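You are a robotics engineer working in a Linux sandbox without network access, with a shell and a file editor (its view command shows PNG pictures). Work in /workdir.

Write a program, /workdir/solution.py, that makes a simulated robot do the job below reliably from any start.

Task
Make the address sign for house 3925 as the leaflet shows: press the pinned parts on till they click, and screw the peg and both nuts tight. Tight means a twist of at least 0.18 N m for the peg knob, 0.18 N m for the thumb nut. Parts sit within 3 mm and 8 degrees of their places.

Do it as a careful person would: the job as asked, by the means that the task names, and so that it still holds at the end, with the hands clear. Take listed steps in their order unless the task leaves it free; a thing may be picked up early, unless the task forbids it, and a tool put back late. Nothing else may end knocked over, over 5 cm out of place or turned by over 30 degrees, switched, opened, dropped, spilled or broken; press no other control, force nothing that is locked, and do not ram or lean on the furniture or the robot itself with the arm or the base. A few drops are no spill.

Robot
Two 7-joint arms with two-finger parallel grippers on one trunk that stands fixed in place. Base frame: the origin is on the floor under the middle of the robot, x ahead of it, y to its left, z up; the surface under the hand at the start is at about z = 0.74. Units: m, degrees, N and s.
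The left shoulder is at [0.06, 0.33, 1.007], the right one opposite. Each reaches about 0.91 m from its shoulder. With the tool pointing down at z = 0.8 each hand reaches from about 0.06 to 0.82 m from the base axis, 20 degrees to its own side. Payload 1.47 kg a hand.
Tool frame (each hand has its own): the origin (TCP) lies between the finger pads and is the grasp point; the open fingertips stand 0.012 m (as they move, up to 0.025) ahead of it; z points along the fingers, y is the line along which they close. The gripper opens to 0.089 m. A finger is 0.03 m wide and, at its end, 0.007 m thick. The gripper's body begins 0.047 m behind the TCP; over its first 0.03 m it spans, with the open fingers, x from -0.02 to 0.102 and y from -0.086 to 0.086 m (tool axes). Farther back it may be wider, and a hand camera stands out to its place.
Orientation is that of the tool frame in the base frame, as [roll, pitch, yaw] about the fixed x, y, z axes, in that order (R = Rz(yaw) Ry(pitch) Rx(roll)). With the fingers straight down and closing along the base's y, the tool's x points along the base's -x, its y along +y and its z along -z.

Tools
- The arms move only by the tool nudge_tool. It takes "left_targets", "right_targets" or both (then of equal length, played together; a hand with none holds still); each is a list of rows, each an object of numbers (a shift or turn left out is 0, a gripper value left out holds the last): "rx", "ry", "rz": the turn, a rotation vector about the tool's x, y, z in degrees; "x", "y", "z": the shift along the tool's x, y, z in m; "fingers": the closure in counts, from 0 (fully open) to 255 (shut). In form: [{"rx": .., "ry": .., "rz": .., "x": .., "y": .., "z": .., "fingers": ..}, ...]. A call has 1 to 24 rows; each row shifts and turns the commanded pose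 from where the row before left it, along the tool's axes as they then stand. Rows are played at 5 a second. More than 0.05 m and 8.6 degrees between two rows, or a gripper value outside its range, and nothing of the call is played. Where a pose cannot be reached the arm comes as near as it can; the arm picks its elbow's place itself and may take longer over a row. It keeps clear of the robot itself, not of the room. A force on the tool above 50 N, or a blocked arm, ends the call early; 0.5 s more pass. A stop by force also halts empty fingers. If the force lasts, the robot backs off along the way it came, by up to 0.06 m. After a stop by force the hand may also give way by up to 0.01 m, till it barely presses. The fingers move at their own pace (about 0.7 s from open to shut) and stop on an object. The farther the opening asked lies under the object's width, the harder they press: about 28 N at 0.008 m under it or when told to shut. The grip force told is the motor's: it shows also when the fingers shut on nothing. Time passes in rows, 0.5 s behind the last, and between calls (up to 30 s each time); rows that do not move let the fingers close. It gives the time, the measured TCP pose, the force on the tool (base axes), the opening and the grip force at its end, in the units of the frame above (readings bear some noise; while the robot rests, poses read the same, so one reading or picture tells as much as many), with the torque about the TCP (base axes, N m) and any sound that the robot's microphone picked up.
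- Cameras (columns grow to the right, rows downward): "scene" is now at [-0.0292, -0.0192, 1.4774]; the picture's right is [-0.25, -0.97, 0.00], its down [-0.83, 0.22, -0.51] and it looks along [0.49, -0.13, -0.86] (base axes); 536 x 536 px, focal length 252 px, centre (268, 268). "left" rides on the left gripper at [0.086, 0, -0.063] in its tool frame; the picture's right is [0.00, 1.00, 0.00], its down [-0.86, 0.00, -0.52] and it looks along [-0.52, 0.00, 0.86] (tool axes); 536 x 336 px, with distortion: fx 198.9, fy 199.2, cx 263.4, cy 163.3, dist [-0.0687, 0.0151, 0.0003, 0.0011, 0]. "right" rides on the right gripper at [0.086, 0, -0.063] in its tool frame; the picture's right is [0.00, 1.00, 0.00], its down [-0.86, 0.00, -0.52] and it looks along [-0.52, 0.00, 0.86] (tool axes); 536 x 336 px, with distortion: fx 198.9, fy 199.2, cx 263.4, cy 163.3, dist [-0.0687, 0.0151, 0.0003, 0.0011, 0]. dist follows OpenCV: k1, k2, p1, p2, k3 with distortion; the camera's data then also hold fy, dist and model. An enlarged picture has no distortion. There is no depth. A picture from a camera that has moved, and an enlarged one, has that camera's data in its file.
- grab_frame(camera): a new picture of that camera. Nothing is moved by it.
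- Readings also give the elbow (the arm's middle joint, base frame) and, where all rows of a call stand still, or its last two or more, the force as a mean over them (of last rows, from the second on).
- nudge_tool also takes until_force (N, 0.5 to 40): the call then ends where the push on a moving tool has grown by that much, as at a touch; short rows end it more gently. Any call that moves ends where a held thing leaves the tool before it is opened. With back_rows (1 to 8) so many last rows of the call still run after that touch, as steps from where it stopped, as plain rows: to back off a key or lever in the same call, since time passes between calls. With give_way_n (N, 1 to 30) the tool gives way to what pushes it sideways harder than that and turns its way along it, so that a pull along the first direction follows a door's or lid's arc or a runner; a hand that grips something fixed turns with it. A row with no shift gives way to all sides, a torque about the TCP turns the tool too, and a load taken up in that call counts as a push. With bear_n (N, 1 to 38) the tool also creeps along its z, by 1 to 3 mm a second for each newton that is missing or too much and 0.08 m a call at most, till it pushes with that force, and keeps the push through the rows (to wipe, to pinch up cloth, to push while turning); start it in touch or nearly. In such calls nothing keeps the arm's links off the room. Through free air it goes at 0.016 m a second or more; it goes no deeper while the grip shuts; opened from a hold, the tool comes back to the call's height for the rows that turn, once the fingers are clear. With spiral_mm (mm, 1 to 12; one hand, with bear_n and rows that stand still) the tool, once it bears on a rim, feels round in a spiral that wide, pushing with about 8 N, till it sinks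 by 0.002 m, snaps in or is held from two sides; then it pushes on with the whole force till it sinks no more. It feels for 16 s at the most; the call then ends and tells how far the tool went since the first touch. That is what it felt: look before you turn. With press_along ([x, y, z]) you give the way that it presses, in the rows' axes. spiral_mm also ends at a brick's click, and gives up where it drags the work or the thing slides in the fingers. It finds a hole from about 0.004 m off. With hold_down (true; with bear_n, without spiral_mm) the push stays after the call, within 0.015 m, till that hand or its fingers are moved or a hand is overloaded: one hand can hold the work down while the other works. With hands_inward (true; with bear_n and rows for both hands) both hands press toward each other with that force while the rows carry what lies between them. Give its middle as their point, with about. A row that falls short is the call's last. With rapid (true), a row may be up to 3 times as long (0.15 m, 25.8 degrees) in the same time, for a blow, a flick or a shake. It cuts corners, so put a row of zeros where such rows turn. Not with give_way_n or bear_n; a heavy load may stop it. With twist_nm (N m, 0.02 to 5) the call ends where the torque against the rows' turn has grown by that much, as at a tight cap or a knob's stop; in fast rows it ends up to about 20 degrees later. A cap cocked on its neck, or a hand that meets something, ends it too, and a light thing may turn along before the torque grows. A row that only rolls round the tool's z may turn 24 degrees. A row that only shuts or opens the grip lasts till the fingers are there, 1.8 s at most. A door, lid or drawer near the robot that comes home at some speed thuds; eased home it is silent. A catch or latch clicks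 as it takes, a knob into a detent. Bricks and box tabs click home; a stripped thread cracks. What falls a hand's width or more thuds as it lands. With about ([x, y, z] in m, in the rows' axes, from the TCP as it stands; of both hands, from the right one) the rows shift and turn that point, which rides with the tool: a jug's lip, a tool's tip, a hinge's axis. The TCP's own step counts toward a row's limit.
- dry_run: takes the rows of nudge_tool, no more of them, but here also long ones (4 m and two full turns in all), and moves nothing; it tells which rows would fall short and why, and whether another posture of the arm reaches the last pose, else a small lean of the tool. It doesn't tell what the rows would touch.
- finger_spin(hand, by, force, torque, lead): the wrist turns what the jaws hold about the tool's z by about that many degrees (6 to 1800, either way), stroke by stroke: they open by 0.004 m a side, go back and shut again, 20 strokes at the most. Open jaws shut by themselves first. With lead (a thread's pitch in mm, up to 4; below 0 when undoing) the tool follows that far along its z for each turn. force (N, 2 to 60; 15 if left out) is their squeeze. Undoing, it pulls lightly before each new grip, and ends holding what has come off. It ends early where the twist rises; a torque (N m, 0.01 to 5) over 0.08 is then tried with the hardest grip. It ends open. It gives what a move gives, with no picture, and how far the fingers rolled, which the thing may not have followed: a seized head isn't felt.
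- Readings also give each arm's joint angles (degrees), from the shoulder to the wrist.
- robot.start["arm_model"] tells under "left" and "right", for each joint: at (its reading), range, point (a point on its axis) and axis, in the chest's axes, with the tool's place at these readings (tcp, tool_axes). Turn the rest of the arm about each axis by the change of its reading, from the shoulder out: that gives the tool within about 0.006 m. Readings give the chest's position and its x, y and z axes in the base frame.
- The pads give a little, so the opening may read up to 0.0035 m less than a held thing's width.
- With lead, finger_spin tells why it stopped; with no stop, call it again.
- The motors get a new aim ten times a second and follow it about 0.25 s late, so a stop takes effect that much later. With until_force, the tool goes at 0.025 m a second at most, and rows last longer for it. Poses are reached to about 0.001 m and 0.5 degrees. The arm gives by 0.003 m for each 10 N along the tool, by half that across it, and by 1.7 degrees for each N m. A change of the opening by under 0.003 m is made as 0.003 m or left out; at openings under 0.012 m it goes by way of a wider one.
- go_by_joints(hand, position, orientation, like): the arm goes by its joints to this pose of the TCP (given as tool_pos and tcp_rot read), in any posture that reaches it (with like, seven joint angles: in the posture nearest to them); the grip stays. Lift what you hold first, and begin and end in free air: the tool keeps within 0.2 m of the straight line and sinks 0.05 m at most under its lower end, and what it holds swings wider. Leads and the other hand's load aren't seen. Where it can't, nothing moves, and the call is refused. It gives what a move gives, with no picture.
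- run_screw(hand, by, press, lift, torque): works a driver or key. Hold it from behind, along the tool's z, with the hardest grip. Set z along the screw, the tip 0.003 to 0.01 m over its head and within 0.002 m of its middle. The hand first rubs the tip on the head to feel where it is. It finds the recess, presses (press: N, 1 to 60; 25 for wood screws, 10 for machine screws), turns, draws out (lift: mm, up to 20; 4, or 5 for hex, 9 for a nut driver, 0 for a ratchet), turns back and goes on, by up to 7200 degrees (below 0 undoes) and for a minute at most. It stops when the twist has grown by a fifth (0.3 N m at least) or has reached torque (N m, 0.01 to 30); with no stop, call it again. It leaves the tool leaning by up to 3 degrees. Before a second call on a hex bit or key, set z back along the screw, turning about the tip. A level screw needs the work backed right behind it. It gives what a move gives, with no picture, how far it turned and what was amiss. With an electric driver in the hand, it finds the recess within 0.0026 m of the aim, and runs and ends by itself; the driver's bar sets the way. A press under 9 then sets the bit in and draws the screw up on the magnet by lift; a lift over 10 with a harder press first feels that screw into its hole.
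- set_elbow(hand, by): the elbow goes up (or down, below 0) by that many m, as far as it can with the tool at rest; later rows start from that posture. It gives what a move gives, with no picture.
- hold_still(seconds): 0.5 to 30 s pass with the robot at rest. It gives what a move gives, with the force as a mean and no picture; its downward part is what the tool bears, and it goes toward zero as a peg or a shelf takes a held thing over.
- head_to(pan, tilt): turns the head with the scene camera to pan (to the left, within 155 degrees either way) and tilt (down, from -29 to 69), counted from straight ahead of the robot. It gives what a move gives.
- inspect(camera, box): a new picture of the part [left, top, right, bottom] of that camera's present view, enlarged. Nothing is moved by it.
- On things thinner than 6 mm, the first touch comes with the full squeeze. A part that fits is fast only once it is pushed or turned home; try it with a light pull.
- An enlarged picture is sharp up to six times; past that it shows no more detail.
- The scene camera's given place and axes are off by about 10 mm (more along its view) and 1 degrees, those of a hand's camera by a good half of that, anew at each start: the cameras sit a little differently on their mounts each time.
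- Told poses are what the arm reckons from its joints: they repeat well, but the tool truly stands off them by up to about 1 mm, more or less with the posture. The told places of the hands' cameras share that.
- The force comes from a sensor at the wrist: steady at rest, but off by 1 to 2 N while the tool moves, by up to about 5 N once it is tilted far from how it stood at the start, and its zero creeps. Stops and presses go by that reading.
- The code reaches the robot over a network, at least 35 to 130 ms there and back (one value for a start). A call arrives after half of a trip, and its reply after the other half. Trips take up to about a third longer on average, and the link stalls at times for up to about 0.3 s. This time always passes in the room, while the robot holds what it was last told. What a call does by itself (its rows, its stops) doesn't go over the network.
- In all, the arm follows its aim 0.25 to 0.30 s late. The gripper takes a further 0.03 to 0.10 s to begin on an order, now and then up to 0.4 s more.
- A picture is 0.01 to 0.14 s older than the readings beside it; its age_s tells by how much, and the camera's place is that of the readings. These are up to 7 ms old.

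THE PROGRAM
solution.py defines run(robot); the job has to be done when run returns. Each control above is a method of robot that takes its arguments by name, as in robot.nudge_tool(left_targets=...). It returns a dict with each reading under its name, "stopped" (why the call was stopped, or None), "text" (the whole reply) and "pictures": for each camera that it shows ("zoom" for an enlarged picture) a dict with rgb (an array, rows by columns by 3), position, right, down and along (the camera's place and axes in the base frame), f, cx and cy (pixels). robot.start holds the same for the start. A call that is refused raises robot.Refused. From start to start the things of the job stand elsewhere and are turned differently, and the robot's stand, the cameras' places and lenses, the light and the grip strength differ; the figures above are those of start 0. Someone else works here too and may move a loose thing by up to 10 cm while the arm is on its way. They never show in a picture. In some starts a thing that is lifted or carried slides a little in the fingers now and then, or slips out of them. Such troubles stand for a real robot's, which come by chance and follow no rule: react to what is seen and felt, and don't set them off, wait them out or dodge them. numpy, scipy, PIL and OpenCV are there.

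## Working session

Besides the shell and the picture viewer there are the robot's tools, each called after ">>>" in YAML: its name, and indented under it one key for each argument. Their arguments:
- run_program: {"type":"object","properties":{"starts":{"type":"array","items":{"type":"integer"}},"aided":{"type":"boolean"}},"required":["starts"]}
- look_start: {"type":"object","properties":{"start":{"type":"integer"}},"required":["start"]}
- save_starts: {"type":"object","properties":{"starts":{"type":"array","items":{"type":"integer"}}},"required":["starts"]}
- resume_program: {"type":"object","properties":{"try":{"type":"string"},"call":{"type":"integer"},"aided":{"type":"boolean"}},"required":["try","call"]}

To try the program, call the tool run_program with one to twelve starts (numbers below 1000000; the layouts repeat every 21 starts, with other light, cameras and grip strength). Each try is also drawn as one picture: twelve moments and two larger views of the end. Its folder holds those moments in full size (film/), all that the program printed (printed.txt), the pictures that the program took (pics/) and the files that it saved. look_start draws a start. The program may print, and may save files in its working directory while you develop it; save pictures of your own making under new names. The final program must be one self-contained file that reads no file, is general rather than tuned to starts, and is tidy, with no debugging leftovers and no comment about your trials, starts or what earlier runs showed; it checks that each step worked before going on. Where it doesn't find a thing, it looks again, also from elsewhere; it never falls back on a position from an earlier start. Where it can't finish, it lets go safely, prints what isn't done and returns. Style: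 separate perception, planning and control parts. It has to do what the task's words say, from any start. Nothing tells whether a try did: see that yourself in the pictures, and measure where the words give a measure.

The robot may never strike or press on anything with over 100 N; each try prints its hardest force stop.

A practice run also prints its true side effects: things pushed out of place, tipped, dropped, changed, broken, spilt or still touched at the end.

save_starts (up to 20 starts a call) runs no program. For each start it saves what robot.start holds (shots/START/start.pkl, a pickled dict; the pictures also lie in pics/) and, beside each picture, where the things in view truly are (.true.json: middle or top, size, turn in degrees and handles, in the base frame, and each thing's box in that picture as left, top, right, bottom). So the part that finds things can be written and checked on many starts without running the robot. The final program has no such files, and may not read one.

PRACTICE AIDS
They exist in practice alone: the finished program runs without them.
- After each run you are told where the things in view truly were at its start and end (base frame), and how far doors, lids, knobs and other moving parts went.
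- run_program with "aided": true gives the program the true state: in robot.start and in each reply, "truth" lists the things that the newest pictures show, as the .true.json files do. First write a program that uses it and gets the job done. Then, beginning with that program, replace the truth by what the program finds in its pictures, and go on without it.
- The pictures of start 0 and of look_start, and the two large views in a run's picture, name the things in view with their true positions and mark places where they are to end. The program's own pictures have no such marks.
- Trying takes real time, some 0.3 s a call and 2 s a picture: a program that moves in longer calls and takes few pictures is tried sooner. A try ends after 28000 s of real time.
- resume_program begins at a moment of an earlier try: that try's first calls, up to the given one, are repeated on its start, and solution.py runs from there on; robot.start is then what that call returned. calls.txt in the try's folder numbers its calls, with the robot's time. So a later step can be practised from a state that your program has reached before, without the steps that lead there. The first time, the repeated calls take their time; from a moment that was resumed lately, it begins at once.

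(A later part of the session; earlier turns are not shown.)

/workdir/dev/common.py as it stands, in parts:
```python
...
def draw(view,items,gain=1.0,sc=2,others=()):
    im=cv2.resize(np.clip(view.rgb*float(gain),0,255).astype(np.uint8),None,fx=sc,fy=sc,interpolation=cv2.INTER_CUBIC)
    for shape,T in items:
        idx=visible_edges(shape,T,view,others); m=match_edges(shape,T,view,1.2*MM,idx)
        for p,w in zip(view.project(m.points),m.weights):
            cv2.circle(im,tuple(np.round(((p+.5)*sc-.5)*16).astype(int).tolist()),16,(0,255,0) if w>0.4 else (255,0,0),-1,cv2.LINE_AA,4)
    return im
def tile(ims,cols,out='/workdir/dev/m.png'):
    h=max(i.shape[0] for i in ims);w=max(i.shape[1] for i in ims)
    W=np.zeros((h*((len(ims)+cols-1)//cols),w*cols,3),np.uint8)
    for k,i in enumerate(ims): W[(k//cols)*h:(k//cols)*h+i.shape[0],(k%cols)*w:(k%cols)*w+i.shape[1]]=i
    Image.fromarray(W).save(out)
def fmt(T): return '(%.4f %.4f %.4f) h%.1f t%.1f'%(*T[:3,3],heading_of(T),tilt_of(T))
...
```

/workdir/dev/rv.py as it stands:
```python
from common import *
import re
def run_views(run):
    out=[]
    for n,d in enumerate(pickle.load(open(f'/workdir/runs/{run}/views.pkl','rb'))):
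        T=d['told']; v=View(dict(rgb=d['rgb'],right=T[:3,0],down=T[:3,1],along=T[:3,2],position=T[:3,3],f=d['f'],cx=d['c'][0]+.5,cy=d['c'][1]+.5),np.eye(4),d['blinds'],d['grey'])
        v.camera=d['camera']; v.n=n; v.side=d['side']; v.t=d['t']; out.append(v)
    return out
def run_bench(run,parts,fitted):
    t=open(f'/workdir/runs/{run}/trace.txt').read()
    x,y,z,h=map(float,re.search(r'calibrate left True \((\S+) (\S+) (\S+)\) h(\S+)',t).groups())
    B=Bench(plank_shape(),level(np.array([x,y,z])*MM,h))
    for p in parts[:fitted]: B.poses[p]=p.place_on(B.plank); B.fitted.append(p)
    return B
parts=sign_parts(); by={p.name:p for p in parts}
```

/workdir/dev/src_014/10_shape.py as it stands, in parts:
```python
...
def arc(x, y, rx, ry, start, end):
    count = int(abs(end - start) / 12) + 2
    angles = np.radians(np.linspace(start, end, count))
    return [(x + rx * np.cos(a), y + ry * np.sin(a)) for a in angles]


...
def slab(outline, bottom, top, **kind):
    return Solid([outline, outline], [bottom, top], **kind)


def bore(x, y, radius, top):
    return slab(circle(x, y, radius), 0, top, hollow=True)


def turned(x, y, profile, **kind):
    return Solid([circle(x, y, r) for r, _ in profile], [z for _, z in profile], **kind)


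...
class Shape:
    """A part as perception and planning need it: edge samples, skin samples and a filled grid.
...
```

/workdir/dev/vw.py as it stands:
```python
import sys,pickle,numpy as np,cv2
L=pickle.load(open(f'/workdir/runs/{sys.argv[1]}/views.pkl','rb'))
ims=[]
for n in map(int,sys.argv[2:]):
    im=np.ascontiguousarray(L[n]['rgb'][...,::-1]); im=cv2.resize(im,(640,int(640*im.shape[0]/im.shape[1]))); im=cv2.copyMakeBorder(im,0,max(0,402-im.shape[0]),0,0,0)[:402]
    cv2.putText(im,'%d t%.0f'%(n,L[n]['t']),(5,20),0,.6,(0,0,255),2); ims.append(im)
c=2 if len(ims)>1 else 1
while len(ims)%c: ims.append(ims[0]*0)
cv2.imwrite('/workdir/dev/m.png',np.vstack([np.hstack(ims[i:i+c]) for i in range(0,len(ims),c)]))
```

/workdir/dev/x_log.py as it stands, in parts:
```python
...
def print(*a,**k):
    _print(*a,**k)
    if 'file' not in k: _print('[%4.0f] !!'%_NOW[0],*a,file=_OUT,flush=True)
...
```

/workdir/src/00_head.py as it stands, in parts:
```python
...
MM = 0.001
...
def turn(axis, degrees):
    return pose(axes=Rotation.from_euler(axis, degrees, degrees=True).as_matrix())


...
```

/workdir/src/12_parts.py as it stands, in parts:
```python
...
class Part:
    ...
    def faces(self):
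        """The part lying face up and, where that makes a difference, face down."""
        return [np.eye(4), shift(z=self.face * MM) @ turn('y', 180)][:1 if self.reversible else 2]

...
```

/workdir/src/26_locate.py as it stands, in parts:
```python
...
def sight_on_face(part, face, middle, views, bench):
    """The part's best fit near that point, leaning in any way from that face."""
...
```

```bash
cd /workdir; cat src/40_kin.py; grep -v '^\[.*\]       ' runs/015_start14/trace.txt | sed -n 1,75p | cut -c1-170
```

```text
# ======================================================================================
# Planning
# ======================================================================================

DOWN = pose(axes=np.diag([-1.0, 1.0, -1.0]))
CAMERA_MOUNT = pose((0.0862, 0.0, -0.0632),
                    np.array([[0, 1, 0], [-0.856, 0, -0.517], [-0.517, 0, 0.856]]).T)
FULLY_OPEN = 0.0888
ROLL_LIMIT = 166.0
SWIVEL_LIMIT = 35.0
APPROACH = 0.06
FREE_HEIGHT = 0.95


def pointing_down(position, heading, lean=0.0):
    """A tool pose. At heading 0 the camera is on the robot's side; a lean lifts its gaze."""
    return level(position, heading) @ turn('y', -lean) @ DOWN


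def raised(tool, height):
    return pose((*tool[:2, 3], max(tool[2, 3], height)), tool[:3, :3])


def fingertips(gap):
    """How far the fingertips stand ahead of the tool's origin at that opening."""
    return np.interp(gap, [0, 0.013, 0.028, 0.041, 0.056, 0.070, FULLY_OPEN],
                     [0.0245, 0.0253, 0.0253, 0.0243, 0.0220, 0.0188, 0.0123])


def hand_boxes(gap):
    """The hand as boxes (low corner, high corner) in the tool frame; the fingers come first."""
    half, tip = gap / 2 / MM, fingertips(gap) / MM
    finger = [((-15, half, tip - 46), (15, half + 7.3, tip)),
              ((-8.5, half, tip - 46), (8.5, half + 14.5, tip - 8.3)),
              ((-15, half - 2, tip - 58), (15, half + 24, tip - 42)),
              ((-15, half - 6, tip - 68), (15, half + 35, tip - 54)),
              ((-15, 0, -75), (15, max(half + 44, 50), tip - 63))]
    boxes = [box for (x0, y0, z0), (x1, y1, z1) in finger
             for box in (((x0, y0, z0), (x1, y1, z1)), ((x0, -y1, z0), (x1, -y0, z1)))]
    boxes += [((-33, -50, -200), (33, 50, -45)), ((-58, -20, -200), (0, 20, -74)),
              ((68, -16, -98), (108, 16, -58)), ((0, -6, -125), (80, 6, -78))]
    return np.array(boxes) * MM


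class Chain:
    """The kinematics of one arm."""

    def __init__(self, start, side):
        model = start['arm_model'][side]
        chest = pose(start['chest position'], np.array(start['chest axes']).T)
        self.reference = np.array(model['at'])
        self.limits = np.array(model['range'])
        self.pivots = apply(chest, model['point'])
        self.axes = unit(np.array(model['axis']) @ chest[:3, :3].T)
        self.tool = chest @ pose(model['tcp'], np.array(model['tool_axes']).T)

    def forward(self, joints):
        """The tool's pose, and each joint's pivot and axis."""
        turns = Rotation.from_rotvec(self.axes * (joints - self.reference)[:, None], degrees=True).as_matrix()
        frame, pivots, axes = np.eye(4), [], []
        for rotation, pivot, axis in zip(turns, self.pivots, self.axes):
            pivots.append(apply(frame, pivot))
            axes.append(frame[:3, :3] @ axis)
            frame = frame @ pose(pivot - rotation @ pivot, rotation)
        return frame @ self.tool, np.array(pivots), np.array(axes)

    def _converge(self, target, joints, freedom):
        """Joint angles for the target, sought from the given ones; `freedom` weighs each joint."""
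        low, high = self.limits.T + [[4], [-4]]
        low[3], low[6], high[6] = 33, -720, 720
        for _ in range(25):
            tool, pivots, axes = self.forward(joints)
            error = difference(target, tool) * [1, 1, 1, 0.3, 0.3, 0.3]
            if np.linalg.norm(error) < 5e-4:
                return np.r_[joints[:6], (joints[6] + 180) % 360 - 180]
            slopes = np.r_[np.cross(axes, tool[:3, 3] - pivots).T, 0.3 * axes.T] * freedom
            step = freedom * (slopes.T @ np.linalg.solve(slopes @ slopes.T + 1e-4 * np.eye(6), error))
            joints = np.clip(joints + np.degrees(step) * min(1, 0.5 / np.abs(step).max()), low, high)
        return None

    def solve(self, target, swivel=SWIVEL_LIMIT):
        """Joint angles that reach the target with the elbow up and not stretched, or None.

        Where the wrist cannot roll far enough, the elbow swings aside a little.
        """
        offset = target[:3, 3] - self.pivots[0]
        joints = np.array([np.degrees(np.arctan2(offset[1], offset[0])) * self.axes[0, 2], 15, 0, 100, 0, 70, 0])
        tool = self.forward(joints)[0]
        joints[6] = self.axes[6] @ self.tool[:3, 2] * np.degrees(difference(target, tool)[3:] @ tool[:3, 2])
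        joints = self._converge(target, joints, np.array([1, 1, 0.1, 1, 1, 1, 1]))
        if joints is not None and abs(joints[6]) > ROLL_LIMIT:
            joints[6] = np.sign(joints[6]) * ROLL_LIMIT
            joints = self._converge(target, joints, np.array([1, 1, 1, 1, 1, 1, 0]))
        return joints if joints is not None and abs(joints[2]) < swivel else None

    def staging(self, tool):
        """A pose in free air over the tool's and its joint angles, drawn in where it is out of reach."""
        inward = unit((self.pivots[0] - tool[:3, 3]) * [1, 1, 0])
        for pull in (0, 0.04, 0.08, 0.12):
            high = shift(*pull * inward) @ raised(tool, FREE_HEIGHT)
            joints = self.solve(high, 2 * SWIVEL_LIMIT)
            if joints is not None:
                return high, joints
        return raised(tool, FREE_HEIGHT), None

    def reaches(self, tool):
        """The joint angles at a pose that can be reached from free air, or None."""
        joints, high = self.solve(tool), self.staging(tool)[1]
        return None if joints is None or high is None or abs(joints[6] - high[6]) > 90 else joints

    def strain(self, tool):
        """None out of reach; else a cost that grows toward the ends of the arm's range."""
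        joints = self.solve(tool)
        before = None if joints is None else self.reaches(tool @ shift(z=-APPROACH))
        if before is None or abs(joints[6] - before[6]) > 90:
            return None
        return max(abs(joints[6]) - 110, 0) / 25 + max(60 - joints[3], 0) / 15 + abs(joints[2]) / 10

    def twist(self, joints, start, end):
        """The turn about the vertical from one tool pose to another that the wrist can follow."""
        goal = self.solve(end)
        twist = heading_of(end @ inverse(start))
        if goal is None:
            return twist
        change = np.sign(self.forward(joints)[2][6, 2]) * (goal[6] - joints[6])
        return min((twist - 360, twist, twist + 360), key=lambda option: abs(option - change))


[  51] calibrate left True (575.2 -74.3 754.6) h0.0 t0.0 [ 1.  -4.3  8.6 -1.8 -3.5 -5.2] [-0.02  0.03  4.51]
[ 101] calibrate right True (576.4 -74.9 754.6) h-0.4 t0.0 [-3.6  3.  -2.7  8.7 -1.4 -9.1] [-0.    0.01  4.68]
[ 101]    note planter frame 0.43 False (590.0 -532.6 752.8) h89.9 t7.1
[ 101]    note lower slat 0.54 True (351.5 -444.4 754.3) h74.7 t0.6
[ 101]    note upper slat 0.51 True (361.9 -229.0 754.8) h89.8 t0.5
[ 101]    note pink daisy 0.50 True (431.9 -274.1 755.0) h-0.5 t1.4
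[ 101]    note digit three 0.53 True (416.4 4.0 755.4) h5.5 t0.3
[ 101]    note digit nine 0.47 True (435.4 -179.9 755.1) h0.3 t0.7
[ 101]    note digit two 0.50 True (439.4 -94.3 755.2) h71.4 t0.6
[ 101]    note digit five 0.45 True (435.3 110.8 755.6) h0.1 t0.4
[ 101]    note lantern 0.55 True (440.2 210.3 755.2) h0.1 t0.4
[ 101]    note peg knob 0.46 False (318.8 5.4 755.4) h11.6 t2.1
[ 101]    note hanger batten 0.46 True (344.8 220.7 755.0) h-89.9 t0.7
[ 101]    note near thumb nut 0.48 False (319.1 -50.4 755.9) h15.6 t2.5
[ 101]    note yellow daisy 0.41 True (570.9 -414.3 754.6) h21.9 t0.7
[ 101]    note orange daisy 0.42 True (431.9 -353.8 755.3) h-0.5 t0.2
[ 101]    note far thumb nut 0.37 True (354.4 90.3 754.7) h8.2 t0.7
[ 151]    examine planter frame [12, 13, 14] 0.62 (590.2 -531.7 753.0) h89.3 t7.3
[ 151] MOVE planter frame final right cost 3.3 slant 7/0 from (590.2 -531.7 753.0) h89.3 t7.3 to (574.7 -343.9 766.6) h-0.4 t0.0
[ 169]    confirm 15 (590.0 -531.3 752.9) h89.4 t7.2 was (590.2 -531.7 753.0) h89.3 t7.3
[ 174]    picked gap 8.0 j [ -24.   37.    1.   91.    8.   55. -116.]
[ 180]    held 16 0.76 (-0.3 -0.0 0.2) h-0.1 t0.1 at (575.0 -343.8 782.8) h-0.4 t0.3
[ 180]    seat 1.00 (0.6 -0.1 0.1) h0.0 t0.0
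[ 185]    bear 10 {} (575.5 -376.8 822.2) h-53.2 t179.6 gap 8.0
[ 185]    height 0.8 (0.5 -0.4 0.8) h0.2 t0.4
[ 185]    height 0.8 (0.5 -0.4 0.8) h0.2 t0.4
[ 195]    bear 22 {} (575.8 -339.7 799.1) h-37.4 t179.7 gap 0.0
[ 196] MOVE lower slat final right cost 3.4 slant 1/0 from (351.5 -444.4 754.3) h74.7 t0.6 to (574.5 -364.9 822.1) h-0.4 t0.0
[ 207]    confirm 17 (352.9 -445.5 754.7) h74.7 t0.3 was (351.5 -444.4 754.3) h74.7 t0.6
[ 212]    picked gap 26.0 j [-20.  -6.  -2. 161.  -1.  26. -96.]
[ 217]    held 18 0.84 (-0.3 0.1 0.5) h-0.1 t0.4 at (574.4 -365.6 839.4) h-0.4 t0.4
[ 217]    seat 0.77 (0.6 0.1 0.0) h-0.0 t0.0
[ 223]    bear 10 {} (576.0 -364.6 851.1) h179.7 t179.7 gap 26.0
[ 223]    height 2.0 (0.5 0.2 2.0) h-0.0 t0.1
[ 223]    height 2.0 (0.5 0.2 2.0) h-0.0 t0.1
[ 230]    bear 22 {} (575.3 -365.7 855.9) h89.7 t179.9 gap 0.0
[ 231] MOVE upper slat final right cost 5.0 slant 0/0 from (361.9 -229.0 754.8) h89.8 t0.5 to (574.8 -322.9 822.1) h179.6 t0.0
[ 242]    confirm 19 (361.5 -230.0 754.6) h89.6 t0.5 was (361.9 -229.0 754.8) h89.8 t0.5
[ 247]    picked gap 26.0 j [ 16.  -6.   3. 160.   2.  26. 107.]
[ 253]    held 20 0.82 (-0.3 0.8 0.7) h-0.0 t0.3 at (574.9 -324.1 839.5) h179.5 t0.3
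[ 253]    seat 0.67 (0.8 -0.5 0.0) h0.1 t0.0
[ 258]    bear 10 {} (575.7 -322.6 851.3) h-18.9 t179.4 gap 26.0
[ 258]    height 2.0 (-0.9 -0.5 2.0) h0.0 t0.4
[ 258]    height 2.0 (-0.9 -0.5 2.0) h0.0 t0.4
[ 266]    bear 22 {} (575.9 -324.0 856.0) h0.0 t180.0 gap 0.0
[ 288]    examine yellow daisy [21, 22, 23] 0.87 (569.9 -413.8 762.8) h150.7 t179.8
[ 288] MOVE yellow daisy aside right cost 67.6 slant 52/41 from (569.9 -413.8 762.8) h150.7 t179.8 to (443.2 -439.8 776.7) h-0.4 t87.0
[ 314]    confirm 24 (570.1 -413.5 762.9) h121.4 t178.7 was (569.9 -413.8 762.8) h150.7 t179.8
[ 319]    picked gap 40.4 j [ -33.   37.    4.  106.   53.   67. -141.]
[ 356]    examine yellow daisy [25, 26, 27] 0.72 (432.4 -435.4 774.1) h-91.5 t90.0
[ 356] MOVE yellow daisy aside right cost 20.8 slant 42/40 from (432.4 -435.4 774.1) h-91.5 t90.0 to (439.1 -435.5 759.2) h71.6 t12.0
[ 379]    confirm 28 (432.1 -435.2 773.4) h-91.3 t90.0 was (432.4 -435.4 774.1) h-91.5 t90.0
[ 384]    picked gap 40.4 j [ -22.   35.    1.  100.    7.   85. -143.]
[ 421]    examine yellow daisy [29, 30, 31] 0.82 (439.5 -437.4 763.3) h-164.8 t179.9
[ 421] MOVE yellow daisy aside right cost 66.6 slant 35/61 from (439.5 -437.4 763.3) h-164.8 t179.9 to (439.0 -441.1 776.3) h-0.4 t84.0
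[ 450]    confirm 32 (439.2 -437.0 762.9) h-80.7 t179.7 was (439.5 -437.4 763.3) h-164.8 t179.9
[ 455]    picked gap 40.4 j [-24.  19.  -8. 128.  38.  60.  32.]
[ 494]    examine yellow daisy [33, 34, 35] 0.68 (433.4 -430.4 773.7) h-16.6 t90.1
[ 494] MOVE yellow daisy aside right cost 21.0 slant 42/52 from (433.4 -430.4 773.7) h-16.6 t90.1 to (439.1 -434.0 761.1) h143.6 t0.0
[ 521]    confirm 36 (433.5 -428.7 773.7) h-17.0 t89.8 was (433.4 -430.4 773.7) h-16.6 t90.1
[ 526]    picked gap 40.4 j [-33.  14.  -4. 136.  50.  56.   7.]
[ 564]    examine yellow daisy [37, 38, 39] 0.74 (439.5 -434.9 763.4) h-153.0 t179.9
[ 564] MOVE yellow daisy aside right cost 66.6 slant 35/61 from (439.5 -434.9 763.4) h-153.0 t179.9 to (439.0 -441.1 776.3) h-0.4 t84.0
[ 594]    confirm 40 (439.3 -434.5 763.2) h-100.2 t179.8 was (439.5 -434.9 763.4) h-153.0 t179.9
[ 598]    picked gap 40.4 j [-25.  18.  -6. 129.  38.  59.  32.]
[ 637]    examine yellow daisy [41, 42, 43] 0.71 (433.1 -429.8 773.9) h-17.5 t90.0
[ 637] MOVE yellow daisy aside right cost 21.0 slant 41/52 from (433.1 -429.8 773.9) h-17.5 t90.0 to (439.1 -434.0 761.1) h143.6 t0.0
[ 669]    confirm 44 (433.1 -428.3 774.0) h-17.4 t90.2 was (433.1 -429.8 773.9) h-17.5 t90.0
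[ 673]    picked gap 40.4 j [-31.  14.  -6. 136.  52.  57.   6.]
[ 712]    examine yellow daisy [45, 46, 47] 0.74 (439.6 -435.2 763.2) h38.3 t179.9
[ 712] MOVE yellow daisy aside right cost 68.0 slant 35/61 from (439.6 -435.2 763.2) h38.3 t179.9 to (434.9 -439.7 779.8) h-0.4 t84.0
[ 748]    confirm 48 (438.9 -434.6 763.0) h-26.1 t179.8 was (439.6 -435.2 763.2) h38.3 t179.9
[ 753]    picked gap 40.4 j [-25.  26.   0. 115.  18.  71.  20.]
[ 790]    examine yellow daisy [49, 50, 51] 0.75 (436.3 -426.3 774.2) h162.6 t89.9
[ 790] MOVE yellow daisy aside right cost 21.0 slant 41/52 from (436.3 -426.3 774.2) h162.6 t89.9 to (439.1 -434.0 761.1) h-0.4 t0.0
```

```bash
cd /workdir/dev; OMP_NUM_THREADS=1 python3 vw.py 015_start14 21 22 23 29 30 31
```

```text
(no output)
```

View /workdir/dev/m.png

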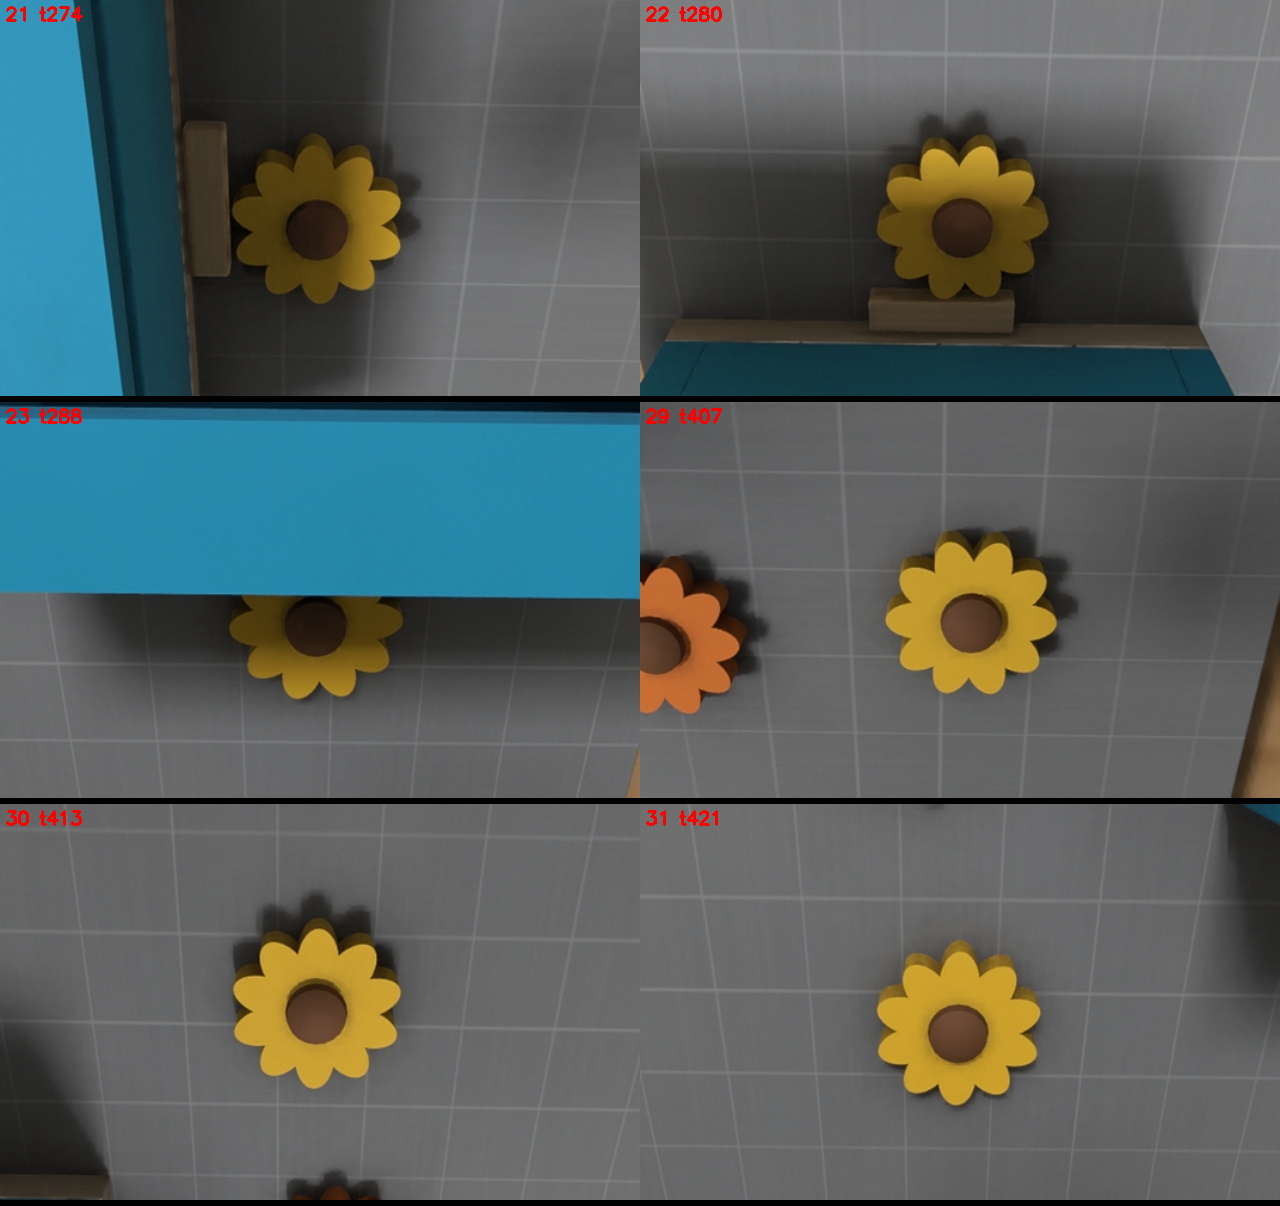

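```bash
cd /workdir/dev; cat vw.py; cat > t30.py <<'E'
from rv import *
V=run_views('015_start14')
ims=[]
for k in (25,26,27,33,34,35):
    im=V[k].rgb; h,w=im.shape[:2]; c=im[h//2-110:h//2+110,w//2-130:w//2+130]
    ims.append(cv2.resize(np.clip(c*1.3,0,255).astype(np.uint8),None,fx=2.2,fy=2.2,interpolation=cv2.INTER_CUBIC))
tile(ims,3)
E
OMP_NUM_THREADS=1 python3 t30.py
```

```text
import sys,pickle,numpy as np,cv2
L=pickle.load(open(f'/workdir/runs/{sys.argv[1]}/views.pkl','rb'))
ims=[]
for n in map(int,sys.argv[2:]):
    im=np.ascontiguousarray(L[n]['rgb'][...,::-1]); im=cv2.resize(im,(640,int(640*im.shape[0]/im.shape[1]))); im=cv2.copyMakeBorder(im,0,max(0,402-im.shape[0]),0,0,0)[:402]
    cv2.putText(im,'%d t%.0f'%(n,L[n]['t']),(5,20),0,.6,(0,0,255),2); ims.append(im)
c=2 if len(ims)>1 else 1
while len(ims)%c: ims.append(ims[0]*0)
cv2.imwrite('/workdir/dev/m.png',np.vstack([np.hstack(ims[i:i+c]) for i in range(0,len(ims),c)]))
```

View /workdir/dev/m.png

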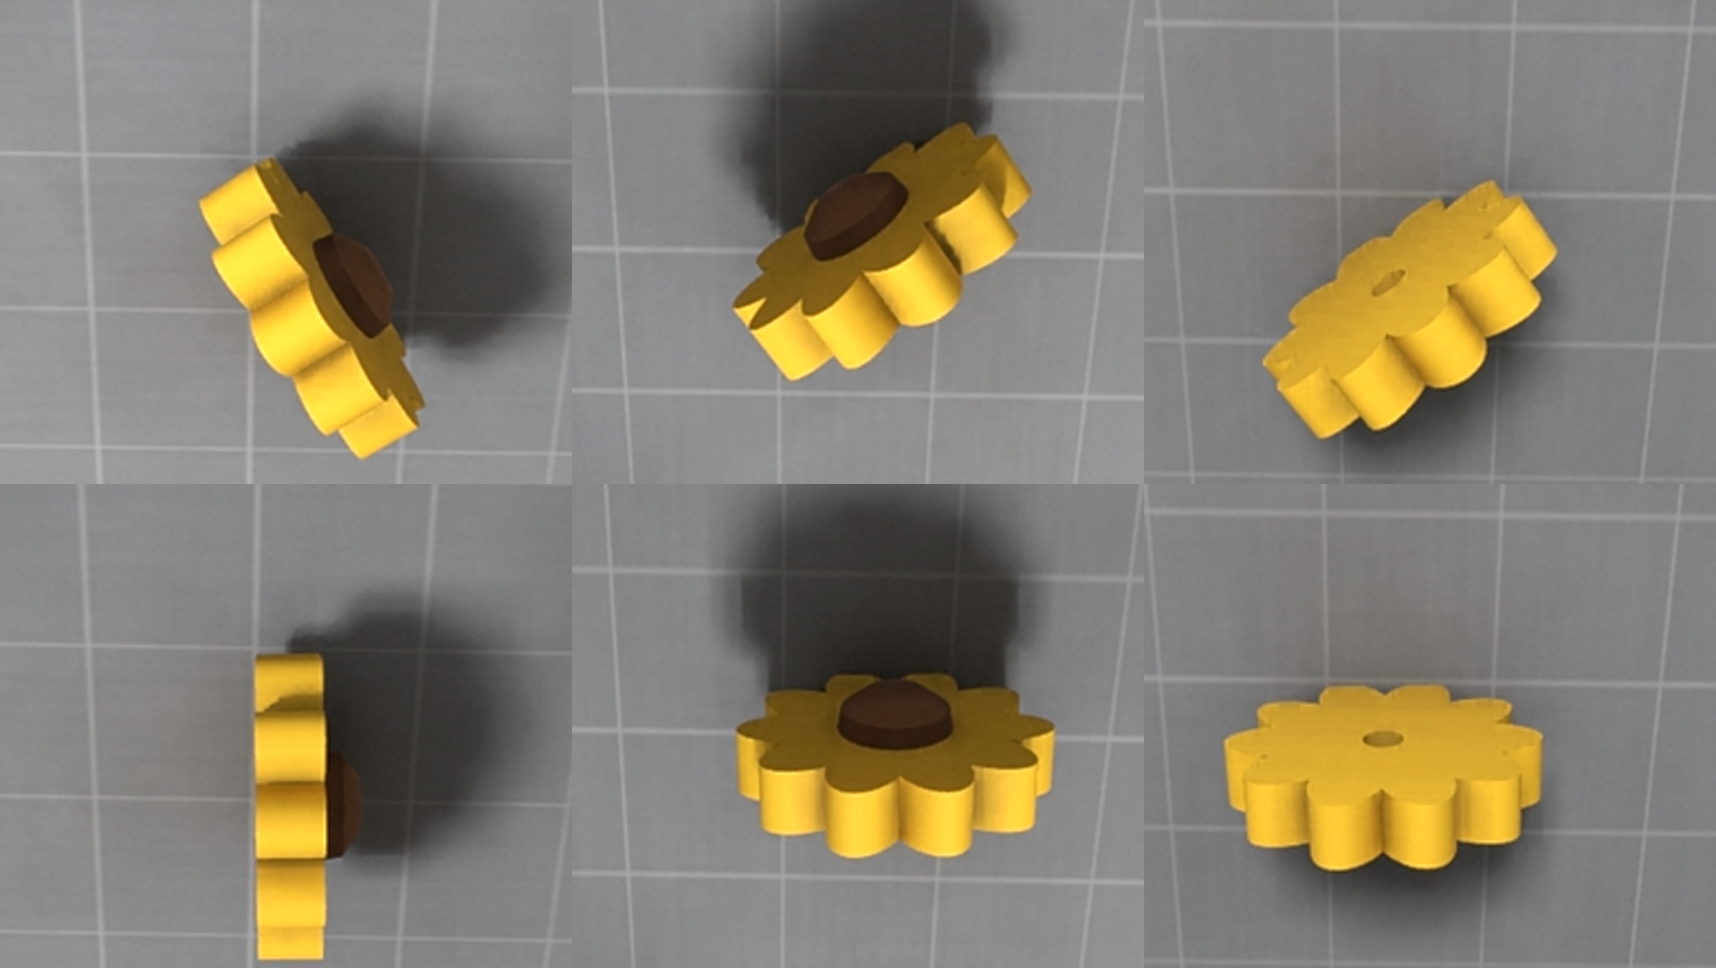

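```bash
cd /workdir/dev; cat > t31.py <<'E'
from rv import *
V=run_views('015_start14'); B=run_bench('014_start13',parts,0); B=run_bench('015_start14',parts,3); p=by['yellow daisy']
def mk(t=9.2,rb=8,hb=11.5,top=14.2,rx=5.1,ry=8.3,cy=13.9,hole=2.8):
    petal=np.array(arc(0,cy,rx,ry,13,167)[:-1:2])
    outline=np.concatenate([petal@turn('z',36*k)[:2,:2].T for k in range(10)])
    return Shape([slab(outline,0,t),turned(0,0,[(rb,t),(rb,hb),(rb*.62,hb+(top-hb)*.72),(1,top)],coloured=False),bore(0,0,hole,t-1)],step=1.2)
sets=[]
for ks,mid in (((25,26,27),(432.4,-435.4,774)),((33,34,35),(433.4,-430.4,774)),((29,30,31),(439.5,-437.4,760))):
    vs=[V[k] for k in ks]
    ss=[sight_on_face(p,f,np.array(mid)*MM,vs,B) for f in p.faces()]
    for s in ss: print(ks,fmt(s.frame),'%.2f'%s.confidence,s.frame[:3,2])
    sets.append((vs,ss))
pickle.dump([[s.frame for s in ss] for vs,ss in sets],open('d31.pkl','wb'))
tile([draw(v,[(p.shape,ss[0].frame)],sc=2,gain=1.2)[120:560,300:800] for vs,ss in sets for v in vs],3)
E
OMP_NUM_THREADS=1 python3 t31.py
```

```text
(25, 26, 27) (0.4324 -0.4354 0.7740) h-55.4 t90.0 0.72 [ 0.5688 -0.8225 -0.0004]
(25, 26, 27) (0.4324 -0.4354 0.7740) h124.5 t90.0 0.72 [ 0.5685 -0.8227 -0.0005]
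(33, 34, 35) (0.4334 -0.4304 0.7737) h-16.6 t90.1 0.67 [ 0.0235 -0.9997 -0.0022]
(33, 34, 35) (0.4334 -0.4304 0.7737) h127.3 t90.1 0.68 [ 0.0227 -0.9997 -0.0026]
(29, 30, 31) (0.4395 -0.4373 0.7540) h-0.9 t0.1 0.79 [-0.0001 -0.0017  1.    ]
(29, 30, 31) (0.4395 -0.4374 0.7633) h-166.3 t179.9 0.82 [-0.0001  0.0012 -1.    ]
```

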